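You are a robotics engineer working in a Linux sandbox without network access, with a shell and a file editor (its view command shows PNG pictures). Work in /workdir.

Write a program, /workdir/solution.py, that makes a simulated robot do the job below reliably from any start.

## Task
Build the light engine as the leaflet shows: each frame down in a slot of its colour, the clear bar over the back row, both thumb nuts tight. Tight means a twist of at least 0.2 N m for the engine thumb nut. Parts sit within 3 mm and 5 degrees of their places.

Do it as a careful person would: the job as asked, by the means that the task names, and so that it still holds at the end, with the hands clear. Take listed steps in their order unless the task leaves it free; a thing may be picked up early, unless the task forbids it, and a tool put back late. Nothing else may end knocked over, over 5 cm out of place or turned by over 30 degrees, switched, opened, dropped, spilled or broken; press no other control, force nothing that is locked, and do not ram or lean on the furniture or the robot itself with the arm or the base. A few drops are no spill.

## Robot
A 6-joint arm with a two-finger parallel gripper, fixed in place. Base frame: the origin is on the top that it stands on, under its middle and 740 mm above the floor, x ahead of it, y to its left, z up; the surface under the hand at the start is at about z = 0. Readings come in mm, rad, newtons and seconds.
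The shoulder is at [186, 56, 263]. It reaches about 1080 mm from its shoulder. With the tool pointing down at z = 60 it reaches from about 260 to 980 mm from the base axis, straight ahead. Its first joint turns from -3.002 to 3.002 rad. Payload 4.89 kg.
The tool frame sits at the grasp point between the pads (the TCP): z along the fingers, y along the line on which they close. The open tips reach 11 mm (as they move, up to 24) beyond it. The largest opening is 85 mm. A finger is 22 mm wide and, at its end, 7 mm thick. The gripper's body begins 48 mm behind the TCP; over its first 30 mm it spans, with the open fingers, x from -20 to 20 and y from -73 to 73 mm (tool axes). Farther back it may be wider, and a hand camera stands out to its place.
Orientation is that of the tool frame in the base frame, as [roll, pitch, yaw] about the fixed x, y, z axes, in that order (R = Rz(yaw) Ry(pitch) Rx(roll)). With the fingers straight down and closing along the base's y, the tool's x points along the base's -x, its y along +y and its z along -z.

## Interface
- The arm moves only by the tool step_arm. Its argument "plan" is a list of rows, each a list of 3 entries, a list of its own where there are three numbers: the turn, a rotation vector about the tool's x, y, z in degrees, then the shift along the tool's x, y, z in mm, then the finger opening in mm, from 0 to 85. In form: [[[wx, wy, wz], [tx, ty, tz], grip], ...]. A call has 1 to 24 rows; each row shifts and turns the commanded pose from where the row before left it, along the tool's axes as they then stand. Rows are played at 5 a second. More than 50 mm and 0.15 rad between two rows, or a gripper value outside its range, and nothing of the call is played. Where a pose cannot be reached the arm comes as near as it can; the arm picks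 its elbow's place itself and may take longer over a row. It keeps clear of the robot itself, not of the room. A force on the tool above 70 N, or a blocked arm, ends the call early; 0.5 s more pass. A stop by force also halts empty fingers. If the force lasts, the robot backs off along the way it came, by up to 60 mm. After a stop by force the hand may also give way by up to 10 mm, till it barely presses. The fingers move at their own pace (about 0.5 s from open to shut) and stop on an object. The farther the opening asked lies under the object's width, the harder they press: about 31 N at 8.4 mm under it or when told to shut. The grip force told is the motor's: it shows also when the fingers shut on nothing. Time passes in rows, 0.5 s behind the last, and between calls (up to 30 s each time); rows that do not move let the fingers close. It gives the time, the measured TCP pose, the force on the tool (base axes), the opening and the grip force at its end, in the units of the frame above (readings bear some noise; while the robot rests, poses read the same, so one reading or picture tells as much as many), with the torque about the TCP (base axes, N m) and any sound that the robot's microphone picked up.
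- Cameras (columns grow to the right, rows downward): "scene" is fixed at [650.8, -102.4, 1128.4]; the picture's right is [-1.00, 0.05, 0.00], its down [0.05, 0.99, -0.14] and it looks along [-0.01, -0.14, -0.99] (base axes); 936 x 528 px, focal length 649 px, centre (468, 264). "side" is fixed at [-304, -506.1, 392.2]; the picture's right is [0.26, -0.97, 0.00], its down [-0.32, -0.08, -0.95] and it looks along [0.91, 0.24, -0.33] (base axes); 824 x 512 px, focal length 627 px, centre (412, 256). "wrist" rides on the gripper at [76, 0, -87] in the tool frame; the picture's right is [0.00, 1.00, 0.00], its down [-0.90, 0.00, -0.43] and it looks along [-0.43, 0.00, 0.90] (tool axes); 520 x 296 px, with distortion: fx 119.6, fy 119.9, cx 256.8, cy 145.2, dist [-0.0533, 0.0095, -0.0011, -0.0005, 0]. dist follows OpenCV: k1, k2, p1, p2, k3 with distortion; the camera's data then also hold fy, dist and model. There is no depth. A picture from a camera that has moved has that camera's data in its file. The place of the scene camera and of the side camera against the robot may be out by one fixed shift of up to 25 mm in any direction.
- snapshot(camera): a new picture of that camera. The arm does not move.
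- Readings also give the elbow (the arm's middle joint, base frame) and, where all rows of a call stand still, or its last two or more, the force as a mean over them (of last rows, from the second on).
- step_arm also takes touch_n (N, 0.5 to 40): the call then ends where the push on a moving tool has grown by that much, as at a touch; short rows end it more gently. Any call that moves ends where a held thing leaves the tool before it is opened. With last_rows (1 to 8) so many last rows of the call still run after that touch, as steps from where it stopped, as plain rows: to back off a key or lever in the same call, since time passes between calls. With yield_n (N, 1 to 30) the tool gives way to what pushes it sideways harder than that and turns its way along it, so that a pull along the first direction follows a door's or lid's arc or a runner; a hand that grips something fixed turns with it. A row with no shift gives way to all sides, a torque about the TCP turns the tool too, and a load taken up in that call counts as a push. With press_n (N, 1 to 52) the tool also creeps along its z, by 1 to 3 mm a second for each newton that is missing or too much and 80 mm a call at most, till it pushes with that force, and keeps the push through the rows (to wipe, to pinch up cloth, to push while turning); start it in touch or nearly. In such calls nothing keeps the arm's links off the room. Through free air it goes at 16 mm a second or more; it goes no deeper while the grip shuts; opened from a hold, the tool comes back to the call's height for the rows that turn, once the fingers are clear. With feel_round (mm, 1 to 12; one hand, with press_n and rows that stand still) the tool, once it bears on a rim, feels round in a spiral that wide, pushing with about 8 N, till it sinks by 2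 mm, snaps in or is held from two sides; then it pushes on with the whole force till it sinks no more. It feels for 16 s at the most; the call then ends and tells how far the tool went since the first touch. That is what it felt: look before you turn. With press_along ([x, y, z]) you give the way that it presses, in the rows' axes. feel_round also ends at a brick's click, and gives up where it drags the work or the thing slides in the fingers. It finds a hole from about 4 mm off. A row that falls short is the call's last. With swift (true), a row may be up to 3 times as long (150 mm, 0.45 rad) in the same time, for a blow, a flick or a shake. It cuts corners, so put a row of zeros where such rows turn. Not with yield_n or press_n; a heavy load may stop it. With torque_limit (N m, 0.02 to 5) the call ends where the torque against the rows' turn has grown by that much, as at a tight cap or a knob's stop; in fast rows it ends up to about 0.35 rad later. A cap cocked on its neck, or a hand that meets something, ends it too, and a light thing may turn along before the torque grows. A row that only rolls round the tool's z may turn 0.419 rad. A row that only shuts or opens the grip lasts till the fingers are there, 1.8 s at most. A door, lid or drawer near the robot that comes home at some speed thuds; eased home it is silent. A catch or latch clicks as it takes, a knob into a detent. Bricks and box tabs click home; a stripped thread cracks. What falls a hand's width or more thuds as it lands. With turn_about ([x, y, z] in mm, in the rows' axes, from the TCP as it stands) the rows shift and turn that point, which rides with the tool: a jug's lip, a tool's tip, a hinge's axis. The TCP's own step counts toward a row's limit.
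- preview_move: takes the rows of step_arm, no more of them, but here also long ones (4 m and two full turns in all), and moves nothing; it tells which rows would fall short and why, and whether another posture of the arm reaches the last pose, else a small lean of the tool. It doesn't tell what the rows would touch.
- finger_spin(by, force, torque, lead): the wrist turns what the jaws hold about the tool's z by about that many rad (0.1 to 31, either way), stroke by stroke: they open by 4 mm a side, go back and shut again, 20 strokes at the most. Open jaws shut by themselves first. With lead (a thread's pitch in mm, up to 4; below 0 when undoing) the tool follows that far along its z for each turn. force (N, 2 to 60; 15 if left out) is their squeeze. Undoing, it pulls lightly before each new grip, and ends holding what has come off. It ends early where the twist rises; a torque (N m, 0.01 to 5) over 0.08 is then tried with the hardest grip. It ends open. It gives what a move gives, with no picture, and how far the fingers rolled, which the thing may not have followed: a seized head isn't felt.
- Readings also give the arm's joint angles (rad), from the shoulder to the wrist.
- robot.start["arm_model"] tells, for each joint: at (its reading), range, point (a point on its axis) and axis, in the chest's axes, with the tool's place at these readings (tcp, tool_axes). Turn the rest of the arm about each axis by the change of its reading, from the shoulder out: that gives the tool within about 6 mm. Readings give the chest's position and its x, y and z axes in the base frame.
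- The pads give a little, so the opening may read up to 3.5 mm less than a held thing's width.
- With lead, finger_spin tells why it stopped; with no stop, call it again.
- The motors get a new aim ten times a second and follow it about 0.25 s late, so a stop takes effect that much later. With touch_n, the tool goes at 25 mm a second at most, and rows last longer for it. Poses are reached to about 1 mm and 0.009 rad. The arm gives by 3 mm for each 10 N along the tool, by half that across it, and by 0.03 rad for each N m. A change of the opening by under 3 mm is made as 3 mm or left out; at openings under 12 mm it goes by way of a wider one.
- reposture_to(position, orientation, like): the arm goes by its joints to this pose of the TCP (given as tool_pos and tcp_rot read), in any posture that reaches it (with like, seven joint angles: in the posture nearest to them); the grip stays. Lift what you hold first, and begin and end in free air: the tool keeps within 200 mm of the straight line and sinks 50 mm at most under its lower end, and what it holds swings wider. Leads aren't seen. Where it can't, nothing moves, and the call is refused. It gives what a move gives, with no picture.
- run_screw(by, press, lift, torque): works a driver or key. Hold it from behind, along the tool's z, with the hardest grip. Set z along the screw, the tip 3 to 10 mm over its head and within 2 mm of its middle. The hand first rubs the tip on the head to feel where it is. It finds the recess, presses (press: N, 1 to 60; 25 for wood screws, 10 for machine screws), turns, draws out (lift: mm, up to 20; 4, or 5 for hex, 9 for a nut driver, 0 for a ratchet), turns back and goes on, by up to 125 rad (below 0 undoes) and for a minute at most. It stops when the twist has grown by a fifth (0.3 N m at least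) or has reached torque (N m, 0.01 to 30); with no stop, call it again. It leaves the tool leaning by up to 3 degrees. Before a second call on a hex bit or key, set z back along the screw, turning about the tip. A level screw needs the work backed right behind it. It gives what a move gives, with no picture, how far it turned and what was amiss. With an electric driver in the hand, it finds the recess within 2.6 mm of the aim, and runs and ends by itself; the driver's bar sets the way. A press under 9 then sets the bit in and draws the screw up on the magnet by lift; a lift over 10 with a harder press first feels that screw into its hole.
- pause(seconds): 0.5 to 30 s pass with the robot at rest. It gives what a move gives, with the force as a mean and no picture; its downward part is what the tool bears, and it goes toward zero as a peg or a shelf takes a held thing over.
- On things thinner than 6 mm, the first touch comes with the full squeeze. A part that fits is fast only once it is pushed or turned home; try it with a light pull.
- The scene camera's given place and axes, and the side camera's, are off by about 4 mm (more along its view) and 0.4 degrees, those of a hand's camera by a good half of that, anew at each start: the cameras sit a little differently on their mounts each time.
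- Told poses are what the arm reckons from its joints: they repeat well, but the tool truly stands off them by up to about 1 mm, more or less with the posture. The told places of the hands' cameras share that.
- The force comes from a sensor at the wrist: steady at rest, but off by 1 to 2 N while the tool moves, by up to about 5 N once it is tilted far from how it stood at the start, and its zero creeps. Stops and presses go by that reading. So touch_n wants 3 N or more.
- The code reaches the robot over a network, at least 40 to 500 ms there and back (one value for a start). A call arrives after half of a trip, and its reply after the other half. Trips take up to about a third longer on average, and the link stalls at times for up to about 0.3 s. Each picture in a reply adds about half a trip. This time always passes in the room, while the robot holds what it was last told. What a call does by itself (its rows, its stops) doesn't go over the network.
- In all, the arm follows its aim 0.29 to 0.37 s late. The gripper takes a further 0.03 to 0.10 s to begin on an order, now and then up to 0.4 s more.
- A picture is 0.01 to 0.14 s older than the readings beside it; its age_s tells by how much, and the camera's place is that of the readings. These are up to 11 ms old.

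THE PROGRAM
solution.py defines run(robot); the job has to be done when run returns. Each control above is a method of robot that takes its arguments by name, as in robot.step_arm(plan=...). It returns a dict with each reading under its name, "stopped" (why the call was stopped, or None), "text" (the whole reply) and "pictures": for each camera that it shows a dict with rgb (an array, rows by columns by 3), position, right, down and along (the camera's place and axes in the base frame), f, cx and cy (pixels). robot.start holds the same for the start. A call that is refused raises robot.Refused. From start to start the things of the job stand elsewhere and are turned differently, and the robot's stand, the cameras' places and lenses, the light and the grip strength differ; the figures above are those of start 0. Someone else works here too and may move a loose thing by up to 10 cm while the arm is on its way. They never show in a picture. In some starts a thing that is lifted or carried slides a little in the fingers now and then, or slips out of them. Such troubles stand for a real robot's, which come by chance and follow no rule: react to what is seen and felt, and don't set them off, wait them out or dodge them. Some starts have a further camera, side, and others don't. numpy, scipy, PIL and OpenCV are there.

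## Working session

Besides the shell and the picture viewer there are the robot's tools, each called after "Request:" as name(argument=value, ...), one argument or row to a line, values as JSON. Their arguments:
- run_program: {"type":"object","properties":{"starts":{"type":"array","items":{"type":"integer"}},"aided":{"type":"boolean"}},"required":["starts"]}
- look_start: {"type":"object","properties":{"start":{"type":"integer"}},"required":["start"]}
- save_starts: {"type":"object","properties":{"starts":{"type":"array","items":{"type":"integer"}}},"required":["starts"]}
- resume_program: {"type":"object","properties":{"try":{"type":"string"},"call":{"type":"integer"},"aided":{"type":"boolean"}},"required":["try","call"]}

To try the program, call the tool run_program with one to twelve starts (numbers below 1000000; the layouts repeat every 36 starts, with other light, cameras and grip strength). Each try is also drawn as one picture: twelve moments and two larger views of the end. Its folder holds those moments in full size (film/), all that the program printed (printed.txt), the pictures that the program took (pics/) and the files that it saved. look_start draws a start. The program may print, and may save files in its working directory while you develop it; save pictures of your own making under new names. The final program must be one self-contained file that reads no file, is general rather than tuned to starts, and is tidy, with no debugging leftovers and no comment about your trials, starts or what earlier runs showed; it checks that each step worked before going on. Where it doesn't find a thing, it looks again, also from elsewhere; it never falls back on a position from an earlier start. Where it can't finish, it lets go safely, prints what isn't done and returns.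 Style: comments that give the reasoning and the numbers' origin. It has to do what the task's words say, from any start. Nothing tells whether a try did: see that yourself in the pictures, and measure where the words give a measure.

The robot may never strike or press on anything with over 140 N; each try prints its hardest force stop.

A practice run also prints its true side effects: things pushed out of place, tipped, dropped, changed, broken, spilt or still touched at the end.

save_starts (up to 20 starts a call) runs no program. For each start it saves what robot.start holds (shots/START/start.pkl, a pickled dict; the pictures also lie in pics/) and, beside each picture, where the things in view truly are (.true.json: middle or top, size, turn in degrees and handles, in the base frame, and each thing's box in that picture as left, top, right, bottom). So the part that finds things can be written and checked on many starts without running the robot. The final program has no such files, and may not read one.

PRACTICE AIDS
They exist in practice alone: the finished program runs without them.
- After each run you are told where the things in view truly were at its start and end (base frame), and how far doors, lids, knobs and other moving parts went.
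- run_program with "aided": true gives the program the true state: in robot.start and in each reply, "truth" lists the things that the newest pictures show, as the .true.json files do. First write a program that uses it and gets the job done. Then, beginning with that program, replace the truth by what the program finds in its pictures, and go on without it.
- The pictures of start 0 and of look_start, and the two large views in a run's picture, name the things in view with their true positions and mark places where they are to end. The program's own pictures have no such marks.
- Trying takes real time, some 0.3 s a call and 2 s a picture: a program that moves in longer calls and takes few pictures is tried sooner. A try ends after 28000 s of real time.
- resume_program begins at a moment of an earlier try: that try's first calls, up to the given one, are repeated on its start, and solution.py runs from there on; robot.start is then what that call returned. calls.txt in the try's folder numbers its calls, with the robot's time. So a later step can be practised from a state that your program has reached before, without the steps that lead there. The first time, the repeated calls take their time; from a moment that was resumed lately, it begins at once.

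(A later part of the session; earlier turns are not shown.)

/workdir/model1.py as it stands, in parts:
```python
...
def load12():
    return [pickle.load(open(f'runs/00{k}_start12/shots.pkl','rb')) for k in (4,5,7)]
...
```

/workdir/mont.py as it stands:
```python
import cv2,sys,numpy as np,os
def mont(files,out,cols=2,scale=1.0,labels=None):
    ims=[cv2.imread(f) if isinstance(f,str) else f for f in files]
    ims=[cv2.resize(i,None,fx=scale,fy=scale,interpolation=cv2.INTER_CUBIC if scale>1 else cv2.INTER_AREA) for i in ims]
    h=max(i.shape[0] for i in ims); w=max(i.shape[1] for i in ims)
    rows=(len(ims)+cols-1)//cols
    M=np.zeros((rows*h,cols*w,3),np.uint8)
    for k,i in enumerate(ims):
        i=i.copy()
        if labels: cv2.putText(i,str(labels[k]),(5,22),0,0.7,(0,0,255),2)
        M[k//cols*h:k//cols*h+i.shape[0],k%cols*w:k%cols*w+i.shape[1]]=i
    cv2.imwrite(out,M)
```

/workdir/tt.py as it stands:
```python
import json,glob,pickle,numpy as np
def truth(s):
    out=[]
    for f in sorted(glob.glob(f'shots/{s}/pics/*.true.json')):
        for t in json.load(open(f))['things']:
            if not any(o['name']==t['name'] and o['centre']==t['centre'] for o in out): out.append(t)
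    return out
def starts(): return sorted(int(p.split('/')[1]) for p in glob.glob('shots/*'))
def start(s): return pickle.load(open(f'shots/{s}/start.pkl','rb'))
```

View /workdir/start0/pics/000_scene.png

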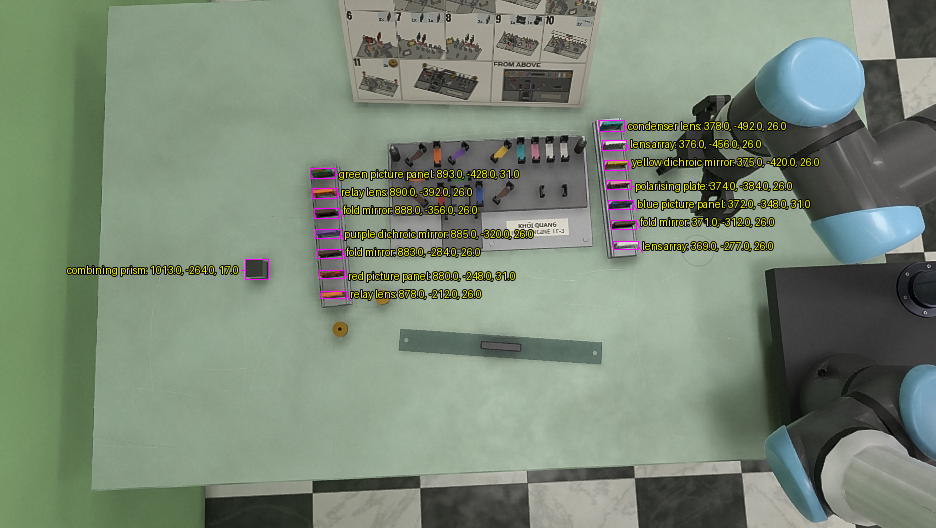

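View /workdir/v/leaf.png

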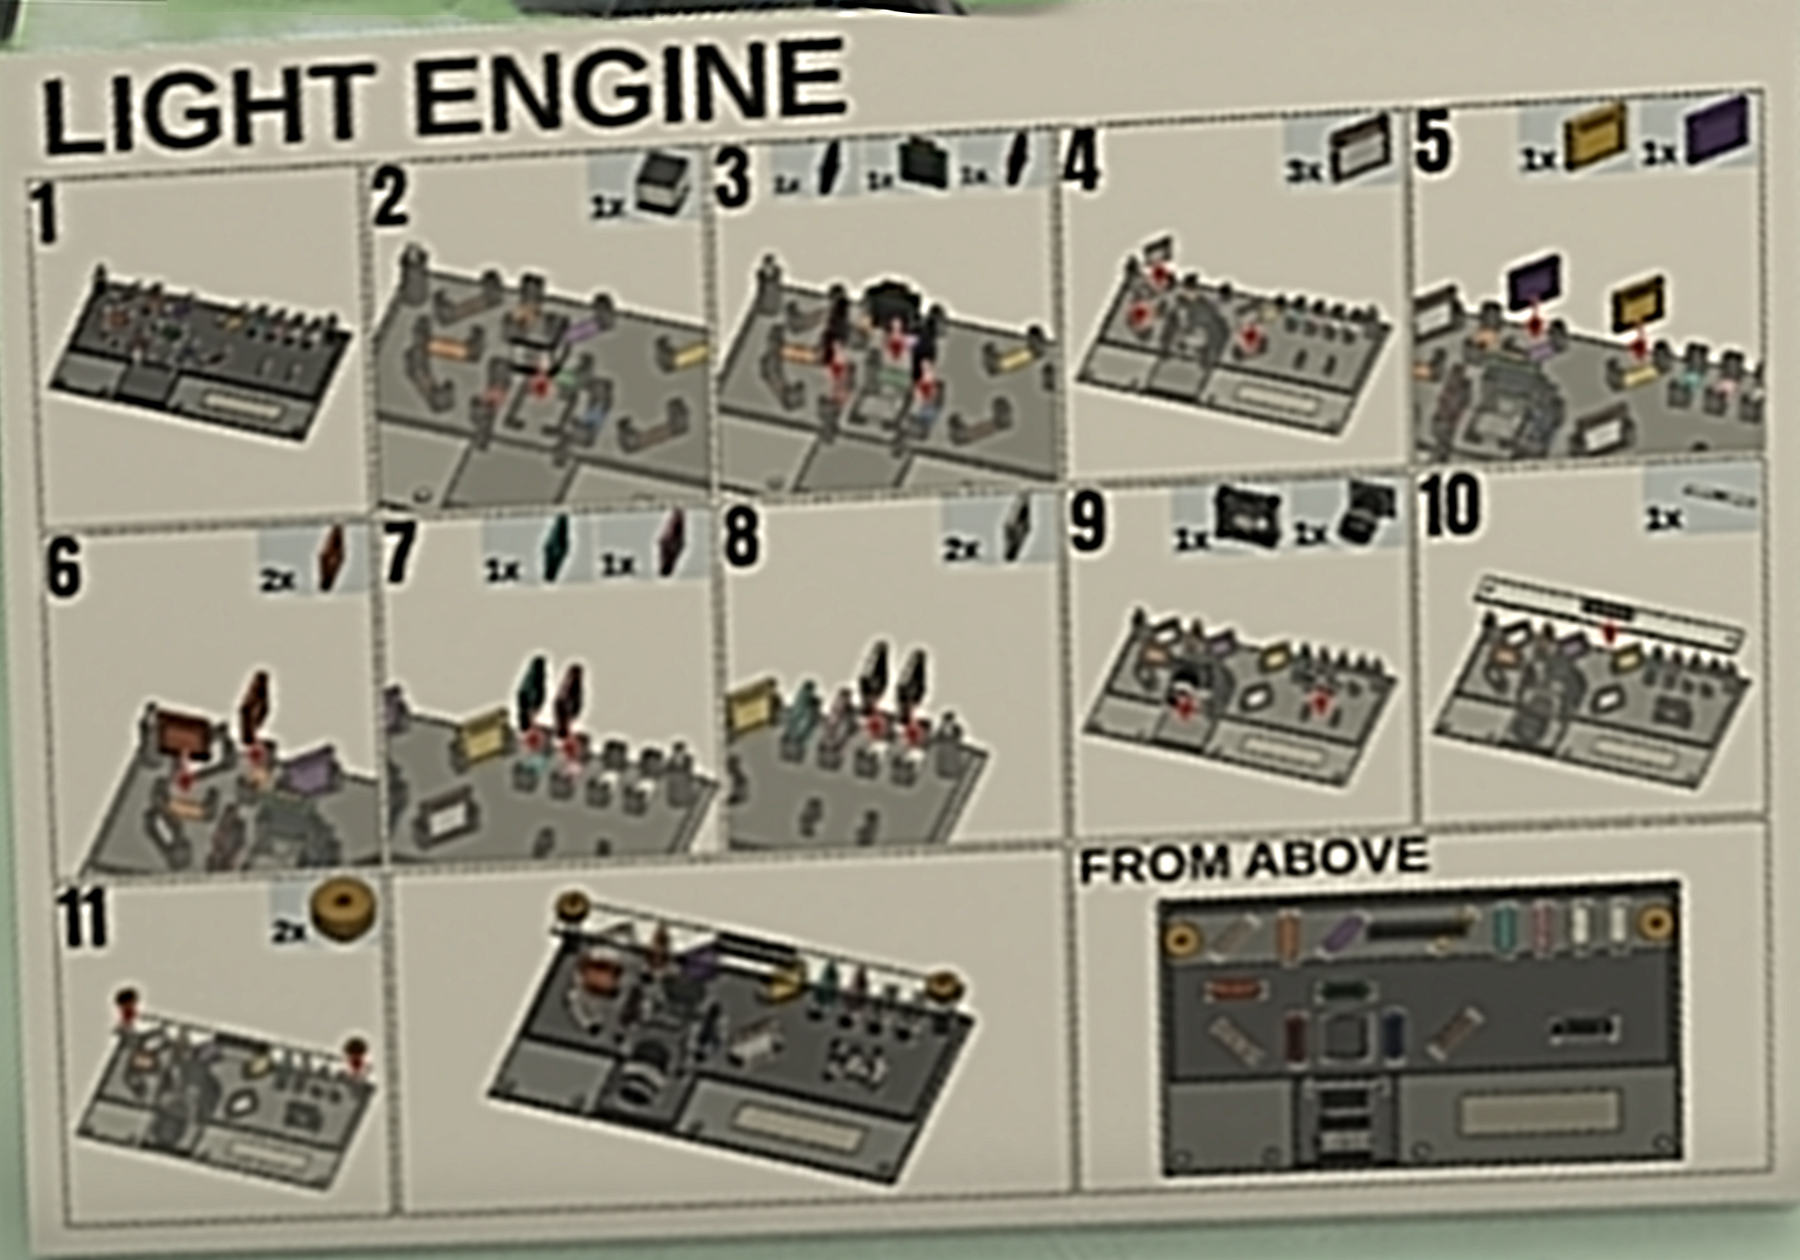

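View /workdir/start0/pics/000_side.png

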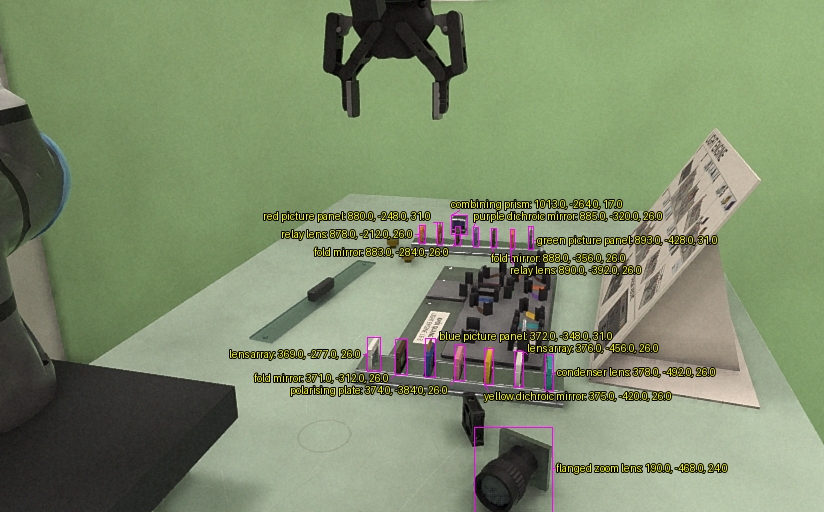

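```bash
cd /workdir; cat > t7.py <<'E'
from model1 import *
from mont import mont
a,b,c=load12()
for n,S in (('005',b),('007',c)):
    for i,P in enumerate(S): print(n,i,P['cam'],P['tag'],np.round(P['tool_pos']),np.round(P['tcp_rot'],2),P['width'])
ims=[b[i]['rgb'][:,:,::-1] for i in (9,10,11,12,13,14,16,17)]
mont(ims,'v/a.png',2,1.8,labels=(9,10,11,12,13,14,16,17))
ims=[c[i]['rgb'][:,:,::-1] for i in (8,9,10,11,12,13,14,15)]
mont(ims,'v/b.png',2,1.8,labels=(8,9,10,11,12,13,14,15))
import tt
for t in tt.truth(12): print(t)
print(pickle.load(open('cal12.pkl','rb')))
E
python3 t7.py
```

```text
005 0 wrist eng [ 380. -284.   48.] [ 3.14  0.44 -1.58] 85.3
005 1 wrist eng [ 440. -284.   48.] [ 3.14  0.43 -1.57] 85.3
005 2 wrist eng [ 500. -285.   48.] [ 3.14  0.44 -1.57] 85.3
005 3 wrist eng [ 560. -284.   48.] [-3.14  0.43 -1.57] 85.3
005 4 wrist eng [ 620. -284.   48.] [ 3.14  0.44 -1.58] 85.3
005 5 wrist eng [ 620. -218.   65.] [ 3.14  0.21 -1.57] 85.3
005 6 wrist eng [ 560. -217.   66.] [-3.14  0.21 -1.57] 85.3
005 7 wrist eng [ 440. -217.   66.] [-3.14  0.21 -1.57] 85.3
005 8 wrist eng [ 380. -218.   66.] [ 3.13  0.22 -1.57] 85.3
005 9 wrist rackR [ 749. -365.   53.] [-3.14  0.43 -1.57] 85.3
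005 10 wrist rackR [ 779. -299.   57.] [-3.14  0.35 -1.57] 85.3
005 11 wrist fan [ 766. -435.   38.] [ 3.13  0.44 -1.58] 85.3
005 12 wrist lens [ 902. -224.   54.] [-3.14  0.44 -1.57] 85.3
005 13 wrist bar [ 500. -464.   28.] [ 3.13  0.44 -1.58] 85.3
005 14 wrist barend [ 350. -444.   24.] [-3.14  0.44 -1.57] 85.3
005 15 wrist prism [ 232. -444.  123.] [ 3.12  0.44 -1.59] 85.3
005 16 wrist rackL [ 235. -375.   53.] [ 3.14  0.44 -1.57] 85.3
005 17 wrist nut [ 291. -114.   44.] [-3.14  0.35 -1.57] 85.3
005 18 wrist prism [ 400. -411.  198.] [ 3.14  0.01 -1.22] 85.3
005 19 wrist rackL [ 399. -408.  197.] [ 3.12  0.01 -1.21] 85.3
005 20 wrist eng [ 409. -400.  193.] [ 3.11  0.02 -1.18] 85.3
005 21 wrist eng [ 418. -396.  190.] [ 3.09  0.02 -1.15] 85.3
005 22 wrist fan [ 441. -398.  184.] [ 3.07  0.05 -1.1 ] 85.3
005 23 wrist rackR [ 463. -390.  178.] [ 3.05  0.07 -1.05] 85.3
005 24 wrist lens [ 536. -364.  164.] [ 3.02  0.14 -0.92] 85.3
005 25 scene  [ 299. -599.  300.] [-3.14  0.   -1.56] 85.3
005 26 side  [ 299. -599.  300.] [-3.14  0.   -1.56] 85.3
005 27 wrist grip60 [ 399. -501.  150.] [ 3.14  0.   -1.56] 60.1
005 28 side grip60 [ 399. -501.  150.] [ 3.14  0.   -1.56] 60.1
005 29 wrist grip40 [ 399. -501.  150.] [ 3.14  0.   -1.56] 40.0
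005 30 side grip40 [ 399. -501.  150.] [ 3.14  0.   -1.56] 40.0
005 31 wrist grip20 [ 399. -501.  150.] [ 3.14  0.   -1.56] 20.0
005 32 side grip20 [ 399. -501.  150.] [ 3.14  0.   -1.56] 20.0
005 33 wrist grip14 [ 399. -501.  150.] [ 3.14  0.   -1.56] 14.0
005 34 side grip14 [ 399. -501.  150.] [ 3.14  0.   -1.56] 14.0
005 35 wrist grip8 [ 399. -501.  150.] [ 3.14  0.   -1.56] 8.4
005 36 side grip8 [ 399. -501.  150.] [ 3.14  0.   -1.56] 8.4
005 37 wrist grip0 [ 399. -501.  150.] [ 3.14  0.   -1.56] 0.0
005 38 side grip0 [ 399. -501.  150.] [ 3.14  0.   -1.56] 0.0
007 0 wrist leaf [ 500. -123.  105.] [-3.14  0.21 -1.57] 85.3
007 1 wrist leaf [ 540. -123.  106.] [-3.14  0.21 -1.57] 85.3
007 2 wrist leaf [ 600. -123.  106.] [-3.14  0.21 -1.57] 85.3
007 3 wrist leaf [ 700. -123.  106.] [-3.14  0.21 -1.57] 85.3
007 4 wrist cal [ 500. -291.   95.] [ 3.14 -0.   -1.57] 85.3
007 5 wrist cal [ 500. -290.   95.] [ 3.14 -0.   -3.14] 85.3
007 6 wrist cal [ 500. -290.   95.] [ 3.14 -0.    1.57] 85.3
007 7 wrist cal [ 500. -290.   95.] [-3.14 -0.    0.09] 85.3
007 8 wrist fan [ 765. -502.   59.] [-3.14  0.35  1.58] 85.3
007 9 wrist lens [ 903. -293.   53.] [3.14 0.38 1.57] 85.3
007 10 wrist lens [ 933. -253.   53.] [3.14 0.38 3.14] 85.3
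007 11 wrist fan [ 803. -470.   53.] [-3.14  0.39 -3.14] 85.3
007 12 wrist rack [ 789. -402.   58.] [-3.14  0.39 -3.14] 85.3
007 13 wrist bar [ 538. -490.   28.] [3.14 0.38 3.14] 85.3
007 14 wrist prism [ 190. -452.   38.] [ 3.14  0.43 -2.49] 85.3
007 15 wrist prism [ 180. -529.   39.] [3.14 0.44 2.22] 85.3
007 16 wrist prism [ 101. -518.   38.] [3.14 0.44 0.64] 85.3
007 17 side hand [ 798. -559.   90.] [-3.14  0.01  3.14] 85.3
007 18 wrist hand [ 798. -559.   90.] [-3.14  0.01  3.14] 85.3
007 19 side hand [ 798. -559.   90.] [-3.14  0.01  3.14] 85.3
007 20 wrist hand [ 798. -559.   90.] [-3.14  0.01  3.14] 85.3
007 21 side hand [ 798. -559.   90.] [-3.14 -0.   -1.77] 85.3
007 22 wrist hand [ 798. -559.   90.] [-3.14 -0.   -1.77] 85.3
007 23 side hand [ 798. -558.   90.] [-3.13 -0.   -1.57] 14.0
007 24 wrist hand [ 798. -558.   90.] [-3.13 -0.   -1.57] 14.0
007 25 side hand [ 798. -558.   90.] [-3.13 -0.   -1.57] 14.0
007 26 wrist hand [ 798. -558.   90.] [-3.13 -0.   -1.57] 14.0
007 27 side hand [ 798. -558.   89.] [-3.14  0.    2.36] 14.0
007 28 wrist hand [ 798. -558.   89.] [-3.14  0.    2.36] 14.0
007 29 side hand [ 798. -558.   89.] [-3.14  0.    2.36] 14.0
007 30 wrist hand [ 798. -558.   89.] [-3.14  0.    2.36] 14.0
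007 31 side hand [ 798. -559.   90.] [ 3.13 -0.    0.78] 36.0
007 32 wrist hand [ 798. -559.   90.] [ 3.13 -0.    0.78] 36.0
{'name': 'relay lens', 'centre': [247.0, -410.0, 26.0], 'size': [36.0, 6.0, 40.0], 'yaw': 20.0, 'tilt': 0, 'foot_top_z': [6.0, 46.0], 'box': [294, 268, 324, 283]}
{'name': 'red picture panel', 'centre': [235.0, -376.0, 31.0], 'size': [36.0, 6.0, 50.0], 'yaw': 20.0, 'tilt': 0, 'foot_top_z': [6.0, 56.0], 'box': [288, 245, 317, 260]}
{'name': 'fold mirror', 'centre': [223.0, -342.0, 26.0], 'size': [36.0, 6.0, 40.0], 'yaw': 20.0, 'tilt': 0, 'foot_top_z': [6.0, 46.0], 'box': [281, 222, 310, 238]}
{'name': 'purple dichroic mirror', 'centre': [211.0, -308.0, 26.0], 'size': [36.0, 6.0, 40.0], 'yaw': 20.0, 'tilt': 0, 'foot_top_z': [6.0, 46.0], 'box': [274, 200, 303, 216]}
{'name': 'fold mirror', 'centre': [199.0, -274.0, 26.0], 'size': [36.0, 6.0, 40.0], 'yaw': 20.0, 'tilt': 0, 'foot_top_z': [6.0, 46.0], 'box': [267, 178, 296, 194]}
{'name': 'relay lens', 'centre': [187.0, -240.0, 26.0], 'size': [36.0, 6.0, 40.0], 'yaw': 20.0, 'tilt': 0, 'foot_top_z': [6.0, 46.0], 'box': [260, 156, 290, 173]}
{'name': 'green picture panel', 'centre': [175.0, -206.0, 31.0], 'size': [36.0, 6.0, 50.0], 'yaw': 20.0, 'tilt': 0, 'foot_top_z': [6.0, 56.0], 'box': [254, 134, 283, 151]}
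{'name': 'lens array', 'centre': [749.0, -402.0, 26.0], 'size': [36.0, 6.0, 40.0], 'yaw': 1.0, 'tilt': 0, 'foot_top_z': [6.0, 46.0], 'box': [635, 270, 665, 278]}
{'name': 'fold mirror', 'centre': [748.0, -366.0, 26.0], 'size': [36.0, 6.0, 40.0], 'yaw': 1.0, 'tilt': 0, 'foot_top_z': [6.0, 46.0], 'box': [634, 246, 663, 255]}
{'name': 'blue picture panel', 'centre': [748.0, -330.0, 31.0], 'size': [36.0, 6.0, 50.0], 'yaw': 1.0, 'tilt': 0, 'foot_top_z': [6.0, 56.0], 'box': [632, 222, 662, 232]}
{'name': 'polarising plate', 'centre': [747.0, -294.0, 26.0], 'size': [36.0, 6.0, 40.0], 'yaw': 1.0, 'tilt': 0, 'foot_top_z': [6.0, 46.0], 'box': [631, 199, 660, 208]}
{'name': 'yellow dichroic mirror', 'centre': [746.0, -258.0, 26.0], 'size': [36.0, 6.0, 40.0], 'yaw': 1.0, 'tilt': 0, 'foot_top_z': [6.0, 46.0], 'box': [630, 175, 659, 185]}
{'name': 'lens array', 'centre': [745.0, -222.0, 26.0], 'size': [36.0, 6.0, 40.0], 'yaw': 1.0, 'tilt': 0, 'foot_top_z': [6.0, 46.0], 'box': [629, 152, 658, 163]}
{'name': 'condenser lens', 'centre': [744.0, -186.0, 26.0], 'size': [36.0, 6.0, 40.0], 'yaw': 1.0, 'tilt': 0, 'foot_top_z': [6.0, 46.0], 'box': [627, 129, 656, 140]}
{'name': 'combining prism', 'centre': [146.0, -485.0, 17.0], 'size': [30.0, 30.0, 34.0], 'yaw': 37.0, 'tilt': 0, 'foot_top_z': [0.0, 34.0], 'box': [222, 311, 256, 341]}
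{'name': 'flanged zoom lens', 'centre': [902.0, -254.0, 24.0], 'size': [52.0, 62.0, 48.0], 'yaw': 91.0, 'tilt': 0, 'foot_top_z': [0.0, 48.0], 'box': [719, 158, 772, 201]}
(array([ 3.4761342 ,  0.14695782, -1.83625833, -0.0045956 , -0.00820028,
        0.00382053]), array([[ 9.99999981e-01, -1.97096605e-04,  0.00000000e+00,
         4.99453503e+02],
       [ 1.97096605e-04,  9.99999981e-01,  0.00000000e+00,
        -2.70288221e+02],
       [ 0.00000000e+00,  0.00000000e+00,  1.00000000e+00,
         2.13563822e+00],
       [ 0.00000000e+00,  0.00000000e+00,  0.00000000e+00,
         1.00000000e+00]]))
```

View /workdir/v/a.png

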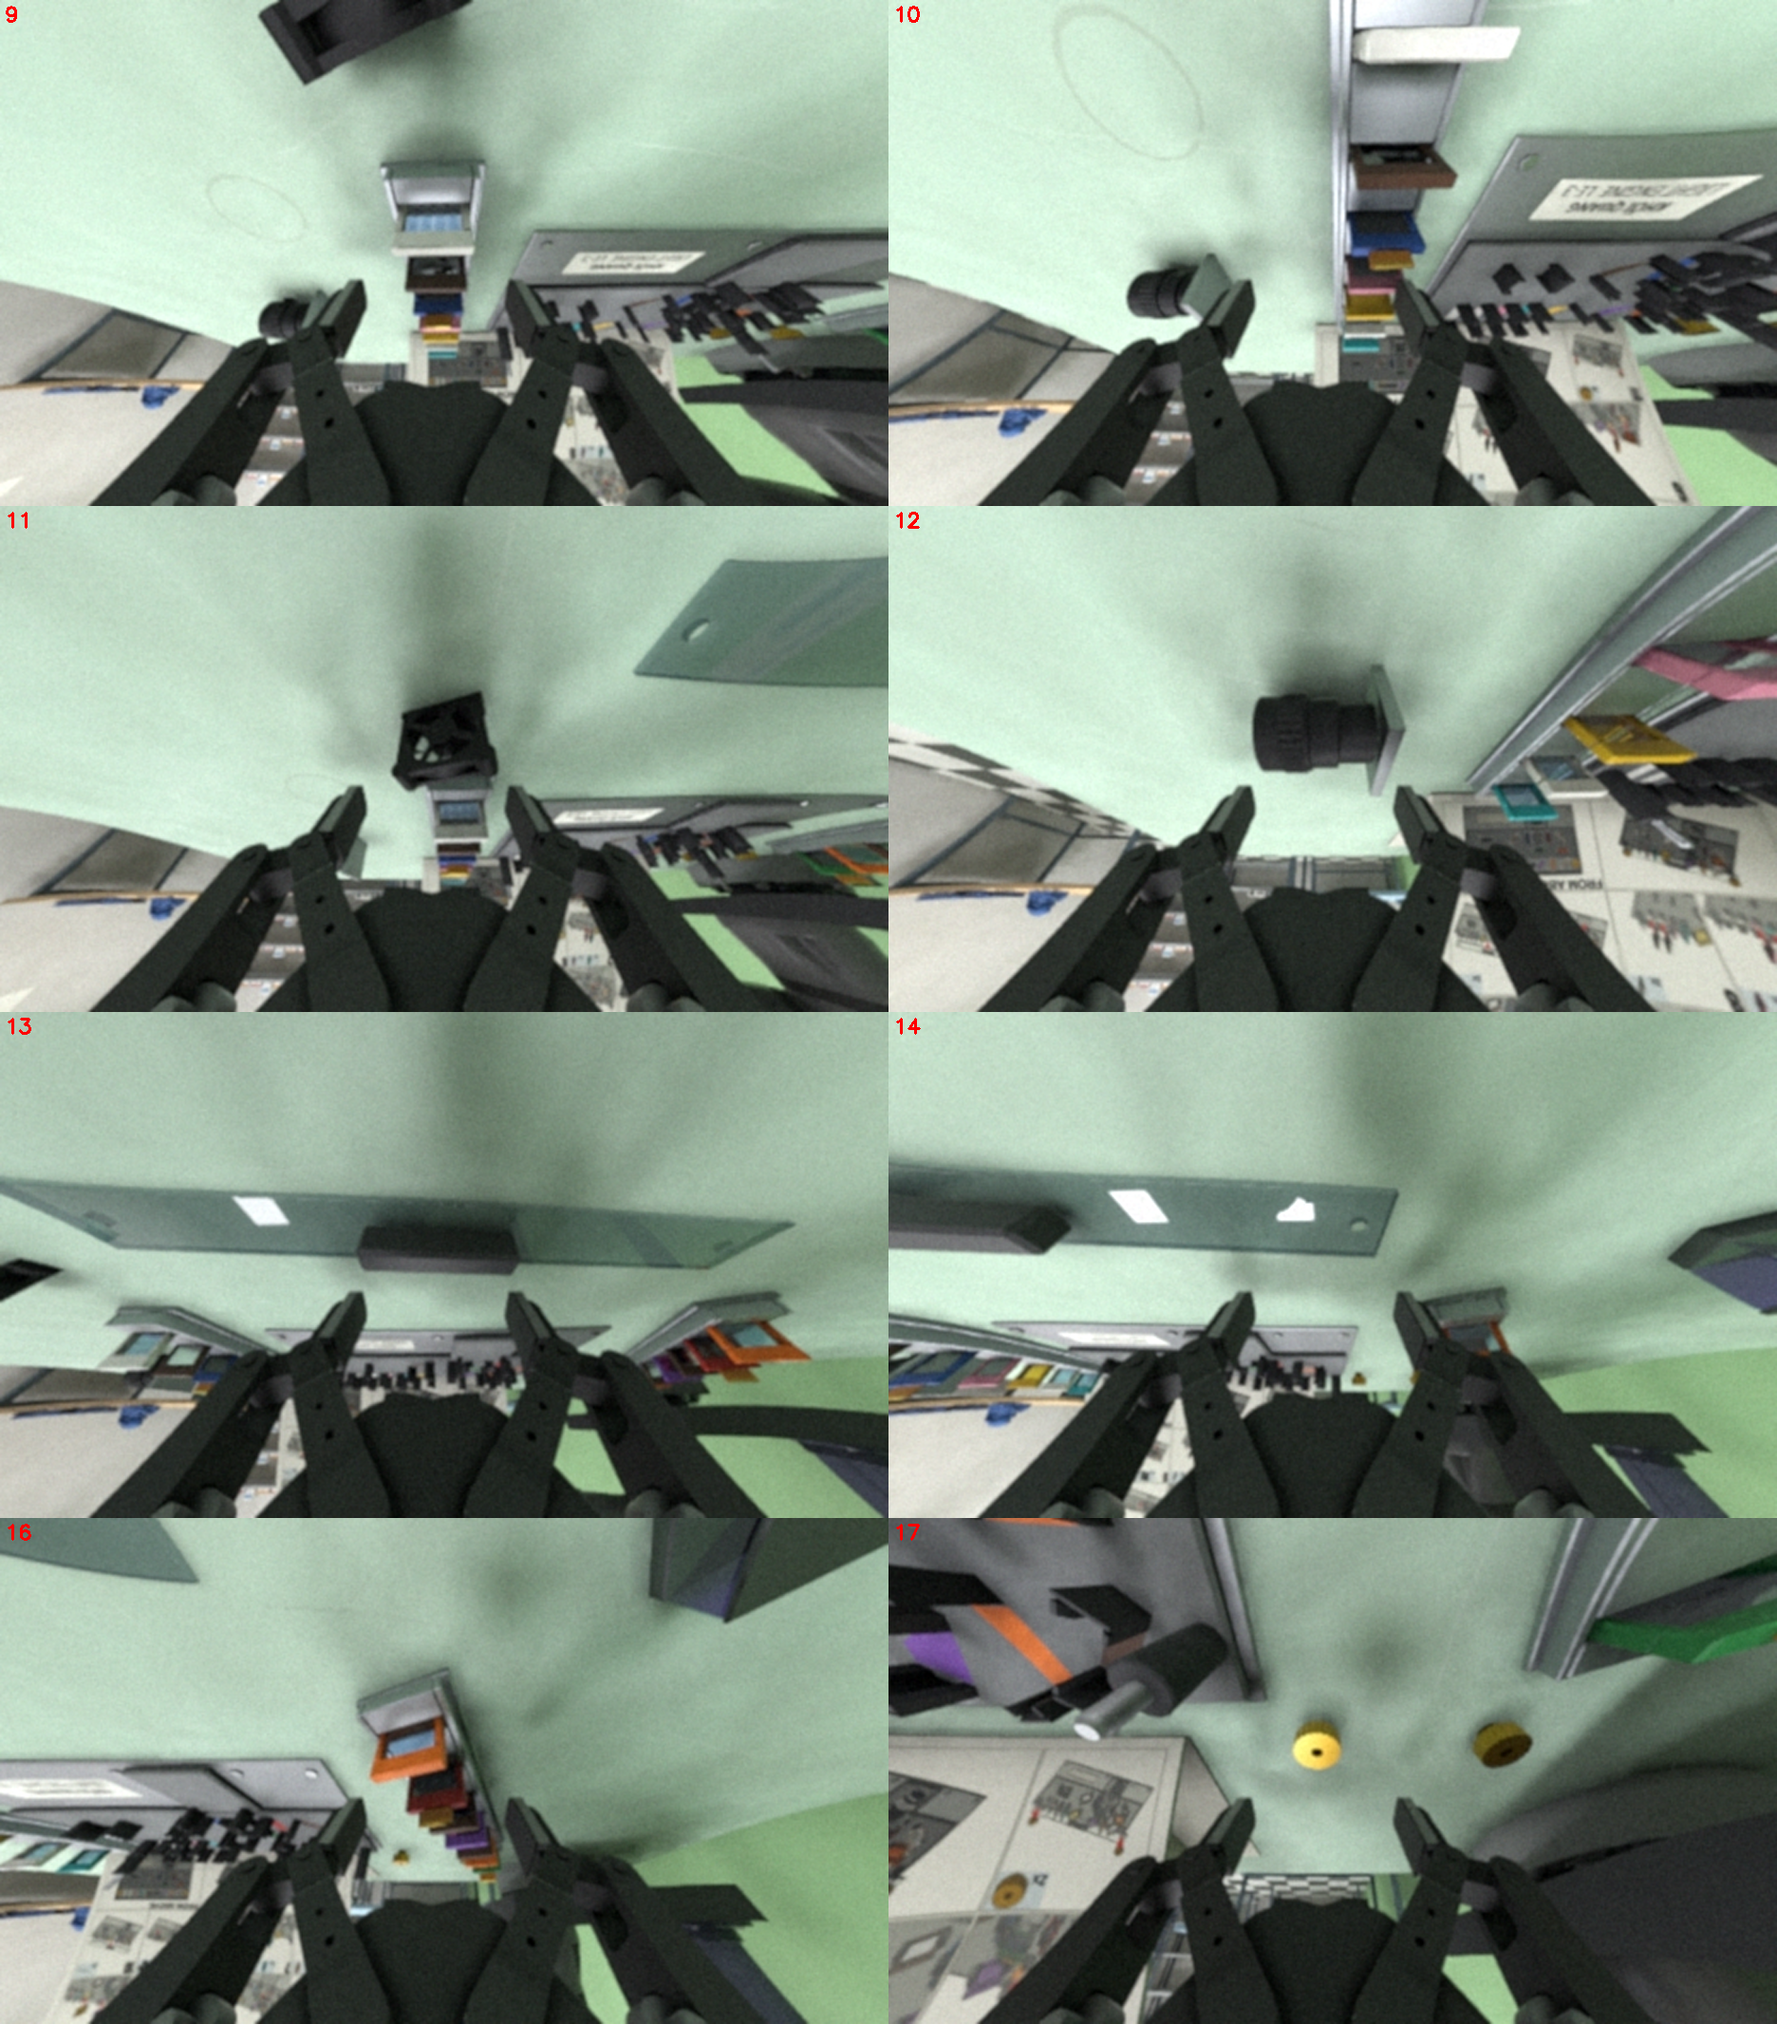

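View /workdir/v/b.png

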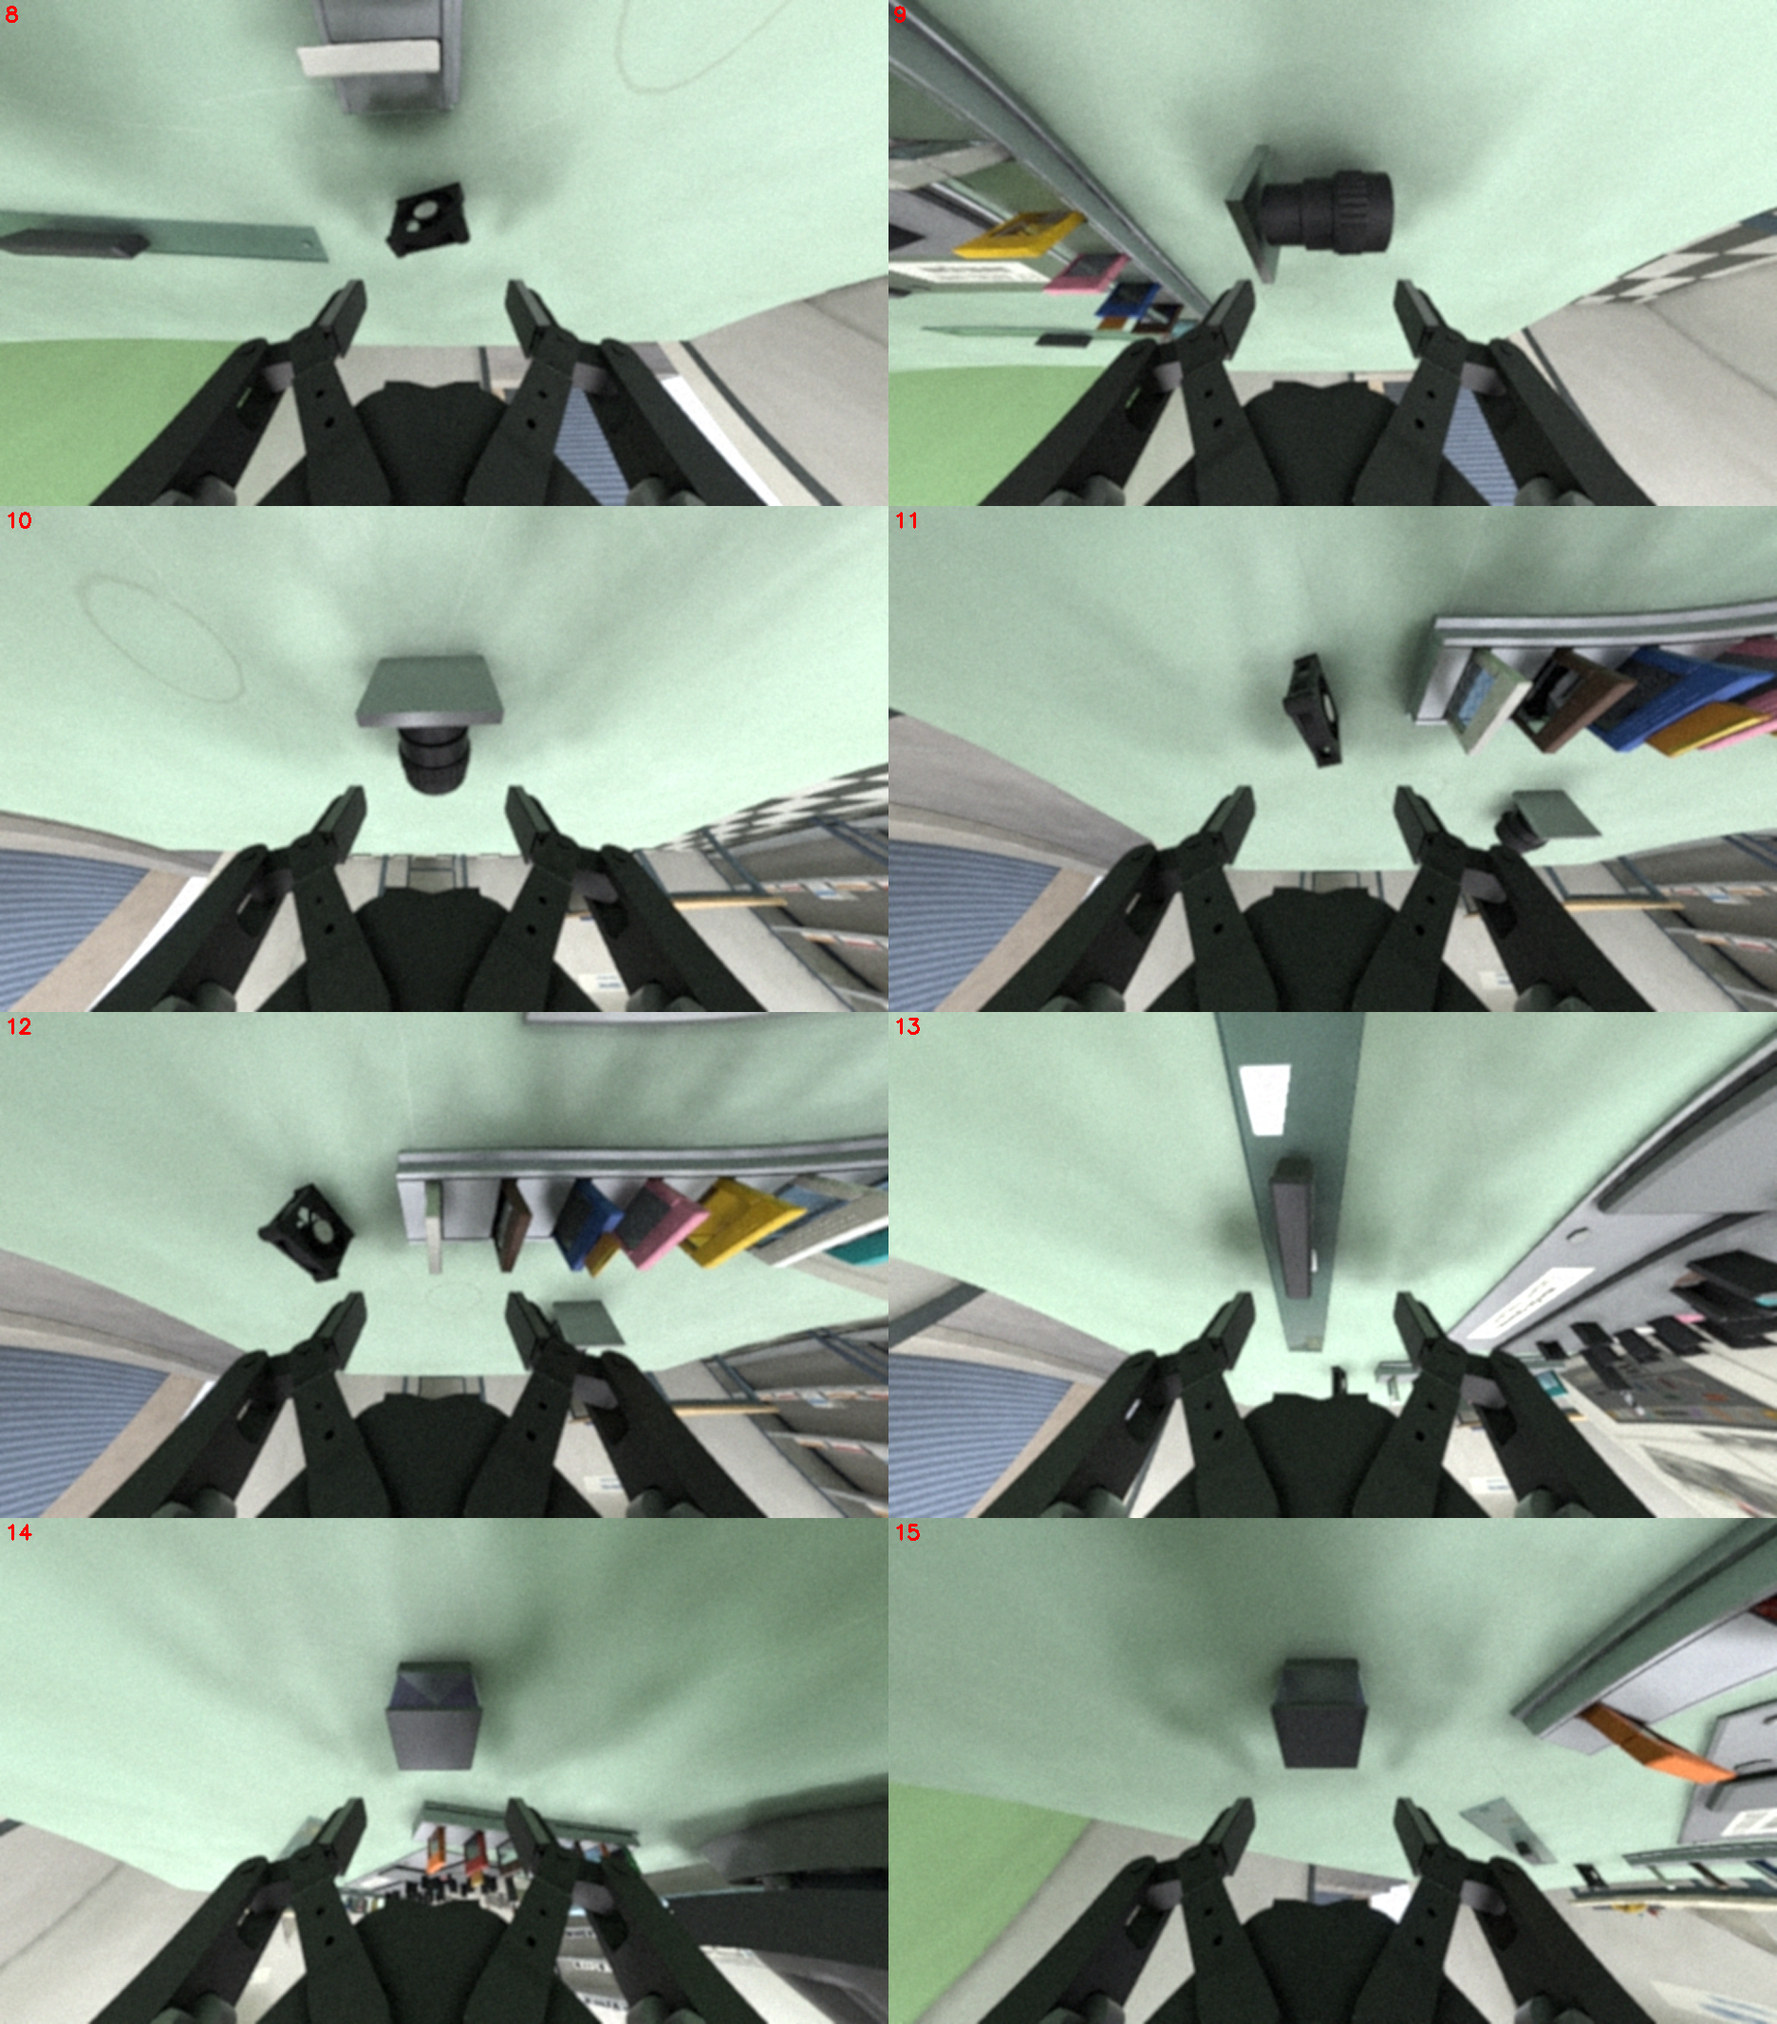

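```bash
cd /workdir; cat > t8.py <<'E'
import tt,numpy as np,pprint
s=tt.start(12)
print([k for k in s]); pprint.pprint(s['arm_model'],width=200); print(s['text'])
for k in (0,5,20):
    s=tt.start(k); print(s['arm_model']); print(s['tool_pos'],s['tcp_rot'],s['joint angles'],s['chest position'],s['chest axes'])
E
python3 t8.py; cat runs/007_start12/printed.txt | head -20; ls runs/007_start12
```

```text
['stopped', 'text', 'time', 'tool_pos', 'tcp_rot', 'ft_force', 'torque', 'width', 'finger_force', 'joint angles', 'elbow', 'chest position', 'chest axes', 'pictures', 'arm_model']
{'at': [-0.27018, -0.26005, 0.0, 2.03977, 1.78006, 1.57097, -0.27262],
 'axis': [[0.0, 0.0, 1.0], [0.267, 0.9637, 0.0], [0.0, 0.0, 0.0], [0.267, 0.9637, 0.0], [-0.267, -0.9637, 0.0], [-0.9637, 0.267, -0.0003], [0.0003, -0.0002, -1.0]],
 'point': [[60.0, 0.0, 0.0], [96.8, 133.0, 0.0], [96.8, 133.0, 0.0], [-43.4, 35.9, 410.7], [326.1, -66.5, 329.4], [360.0, 55.9, 329.4], [456.4, 29.2, 229.4]],
 'range': [[-2.96706, 2.96706], [-1.65806, 1.95477], [0.0, 0.0], [0.03491, 2.86234], [-1.15192, 4.76475], [-2.96706, 2.96706], [-3.05433, 3.05433]],
 'slides': [False, False, False, False, False, False, False],
 'tcp': [456.5, 29.2, 87.4],
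 'tool_axes': [[-1.0, -0.0024, -0.0003], [-0.0024, 1.0, -0.0002], [0.0003, -0.0002, -1.0]]}
time: 0.0
tool_pos: [456.6, 29.3, 350.5]
tcp_rot: [-3.141, 0.0, -3.14]
ft_force: [0.0, 0.0, 0.0]
torque: [0.0, 0.0, 0.0]
width: 85.3
finger_force: 0.0
joint angles: [-0.271, -0.26, 0.0, 2.04, 1.78, 1.571, -0.272]
elbow: [-43.1, 36.3, 674.0]
chest position: [0.2, -0.1, 263.0]
chest axes: [[1.0, 0.0, 0.0], [0.0, 1.0, 0.0], [0.0, 0.0, 1.0]]
{'at': [-1.14895, -0.17209, 0.0, 2.00992, 1.83836, 1.57045, -1.14982], 'range': [[-2.96706, 2.96706], [-1.65806, 1.95477], [0.0, 0.0], [0.03491, 2.86234], [-1.15192, 4.76475], [-2.96706, 2.96706], [-3.05433, 3.05433]], 'point': [[60.0, 0.0, 0.0], [185.9, 56.5, 0.0], [185.9, 56.5, 0.0], [36.6, 69.3, 418.8], [191.4, -275.7, 315.3], [307.3, -223.7, 315.3], [348.3, -314.9, 215.3]], 'axis': [[0.0, 0.0, 1.0], [0.9123, 0.4095, 0.0], [0.0, 0.0, 0.0], [0.9123, 0.4095, 0.0], [-0.9123, -0.4095, 0.0], [-0.4095, 0.9123, -0.0004], [0.0006, -0.0002, -1.0]], 'slides': [False, False, False, False, False, False, False], 'tcp': [348.3, -315.0, 73.3], 'tool_axes': [[-1.0, -0.0008, -0.0006], [-0.0008, 1.0, -0.0002], [0.0006, -0.0002, -1.0]]}
[348.2, -315.0, 336.4] [-3.141, 0.0, 3.142] [-1.148, -0.173, 0.0, 2.011, 1.838, 1.571, -1.15] [0.2, 0.0, 263.1] [[1.0, 0.0, 0.0], [0.0, 1.0, 0.0], [0.0, 0.0, 1.0]]
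{'at': [-1.40848, 0.11833, 0.0, 1.68302, 1.80101, 1.5708, -1.40813], 'range': [[-2.96706, 2.96706], [-1.65806, 1.95477], [0.0, 0.0], [0.03491, 2.86234], [-1.15192, 4.76475], [-2.96706, 2.96706], [-3.05433, 3.05433]], 'point': [[60.0, 0.0, 0.0], [196.2, 22.3, 0.0], [196.2, 22.3, 0.0], [75.0, -48.4, 422.1], [136.7, -425.0, 332.5], [262.0, -404.4, 332.5], [278.2, -503.1, 232.5]], 'axis': [[0.0, 0.0, 1.0], [0.9868, 0.1616, 0.0], [0.0, 0.0, 0.0], [0.9868, 0.1616, 0.0], [-0.9868, -0.1616, 0.0], [-0.1616, 0.9868, 0.0004], [-0.0001, 0.0004, -1.0]], 'slides': [False, False, False, False, False, False, False], 'tcp': [278.2, -503.0, 90.4], 'tool_axes': [[-1.0, 0.0003, 0.0001], [0.0003, 1.0, 0.0004], [-0.0001, 0.0004, -1.0]]}
[278.3, -503.0, 353.6] [3.141, 0.0, -3.141] [-1.408, 0.119, 0.0, 1.682, 1.801, 1.571, -1.408] [0.0, -0.2, 262.9] [[1.0, 0.0, 0.0], [0.0, 1.0, 0.0], [0.0, 0.0, 1.0]]
{'at': [-1.46067, 0.22934, 0.0, 1.68896, 1.91742, 1.5687, -1.45997], 'range': [[-2.96706, 2.96706], [-1.65806, 1.95477], [0.0, 0.0], [0.03491, 2.86234], [-1.15192, 4.76475], [-2.96706, 2.96706], [-3.05433, 3.05433]], 'point': [[60.0, 0.0, 0.0], [197.2, 15.2, 0.0], [197.2, 15.2, 0.0], [77.6, -95.3, 413.9], [118.0, -461.6, 280.4], [244.3, -447.7, 280.4], [255.5, -546.9, 180.3]], 'axis': [[0.0, 0.0, 1.0], [0.994, 0.1098, 0.0], [0.0, 0.0, 0.0], [0.994, 0.1098, 0.0], [-0.994, -0.1098, 0.0], [-0.1098, 0.994, 0.0009], [0.0021, 0.0011, -1.0]], 'slides': [False, False, False, False, False, False, False], 'tcp': [255.8, -546.8, 38.3], 'tool_axes': [[-1.0, 0.0008, -0.0021], [0.0008, 1.0, 0.0012], [0.0021, 0.0011, -1.0]]}
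[255.7, -546.7, 301.3] [3.14, 0.002, -3.142] [-1.461, 0.229, 0.0, 1.689, 1.918, 1.569, -1.459] [0.1, 0.1, 263.1] [[1.0, 0.0, 0.0], [0.0, 1.0, 0.0], [0.0, 0.0, 1.0]]
step 10 {} t 2.9 p [456.5, -400.1, 299.4] rot [3.138, 0.0, -3.14] F [0.4, 0.6, 0.2] T [-0.12, 0.06, 0.0] w 85.3 0.0 stop None [] 1.7
step 1 {} t 4.2 p [456.5, -400.0, 299.2] rot [3.142, 0.0, -3.14] F [0.4, 0.7, 0.1] T [-0.11, 0.07, 0.01] w 85.3 0.0 stop None [] 0.7
step 12 {} t 7.8 p [499.7, -299.8, 199.8] rot [3.138, -0.003, -1.573] F [0.5, 0.2, 0.4] T [-0.03, 0.06, 0.02] w 85.3 0.1 stop None [] 2.0
step 1 {} t 9.1 p [499.7, -299.8, 199.8] rot [3.14, -0.002, -1.573] F [0.6, 0.3, 0.4] T [-0.05, 0.06, 0.02] w 85.3 0.2 stop None [] 1.0
step 5 {} t 11.2 p [499.4, -122.1, 151.0] rot [3.14, 0.208, -1.571] F [0.8, 0.1, 0.6] T [-0.05, 0.09, 0.02] w 85.3 0.1 stop None [] 1.2
step 2 {'touch_n': 6} t 14.2 p [500.2, -122.7, 105.3] rot [-3.136, 0.211, -1.569] F [0.9, 1.0, 1.0] T [-0.18, 0.12, 0.03] w 85.3 0.0 stop None [] 1.6
snap wrist leaf 0.8 ['stopped', 'text', 'taken']
step 1 {} t 16.1 p [500.5, -122.8, 149.9] rot [-3.135, 0.21, -1.569] F [0.5, 0.9, 0.2] T [-0.14, 0.06, 0.01] w 85.3 0.1 stop None [] 1.0
step 1 {} t 17.4 p [540.1, -122.6, 149.7] rot [3.136, 0.209, -1.571] F [0.4, 0.6, 0.5] T [-0.12, 0.05, 0.01] w 85.3 0.0 stop None [] 0.9
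step 1 {'touch_n': 6} t 20.3 p [540.0, -122.7, 105.9] rot [-3.136, 0.211, -1.569] F [-0.3, 1.5, 1.3] T [-0.27, -0.04, -0.01] w 85.3 0.1 stop None [] 2.1
snap wrist leaf 0.7 
step 1 {} t 22.3 p [539.8, -122.3, 150.2] rot [-3.136, 0.211, -1.569] F [0.6, 0.9, -0.2] T [-0.12, 0.08, -0.02] w 85.3 0.1 stop None [] 1.0
step 2 {} t 23.8 p [600.5, -122.5, 149.6] rot [3.134, 0.211, -1.573] F [0.5, 0.8, 0.5] T [-0.16, 0.07, 0.01] w 85.3 0.1 stop None [] 1.0
step 1 {'touch_n': 6} t 26.7 p [599.9, -122.8, 106.5] rot [-3.136, 0.211, -1.569] F [0.1, 0.7, 1.0] T [-0.14, 0.02, 0.01] w 85.3 0.1 stop None [] 1.8
snap wrist leaf 0.8 
step 1 {} t 28.6 p [599.5, -122.5, 148.8] rot [-3.136, 0.211, -1.571] F [0.6, 1.1, -0.4] T [-0.15, 0.08, 0.0] w 85.3 0.1 stop None [] 0.9
step 3 {} t 30.3 p [700.5, -122.0, 150.6] rot [3.14, 0.211, -1.571] F [0.3, 1.3, 0.0] T [-0.2, 0.02, 0.0] w 85.3 0.1 stop None [] 1.0
step 1 {'touch_n': 6} t 33.2 p [700.3, -123.2, 105.8] rot [-3.14, 0.211, -1.571] F [1.1, 1.1, 1.1] T [-0.19, 0.14, 0.04] w 85.3 0.0 stop None [] 1.8
snap wrist leaf 0.8 
step 5 {} t 35.9 p [599.8, -300.4, 150.9] rot [-3.14, -0.002, -1.571] F [0.1, 1.2, 0.0] T [-0.19, 0.02, 0.01] w 85.3 0.0 stop None [] 1.5
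calls.txt
film
film.png
pics
printed.txt
shots.pkl
solution.py
```

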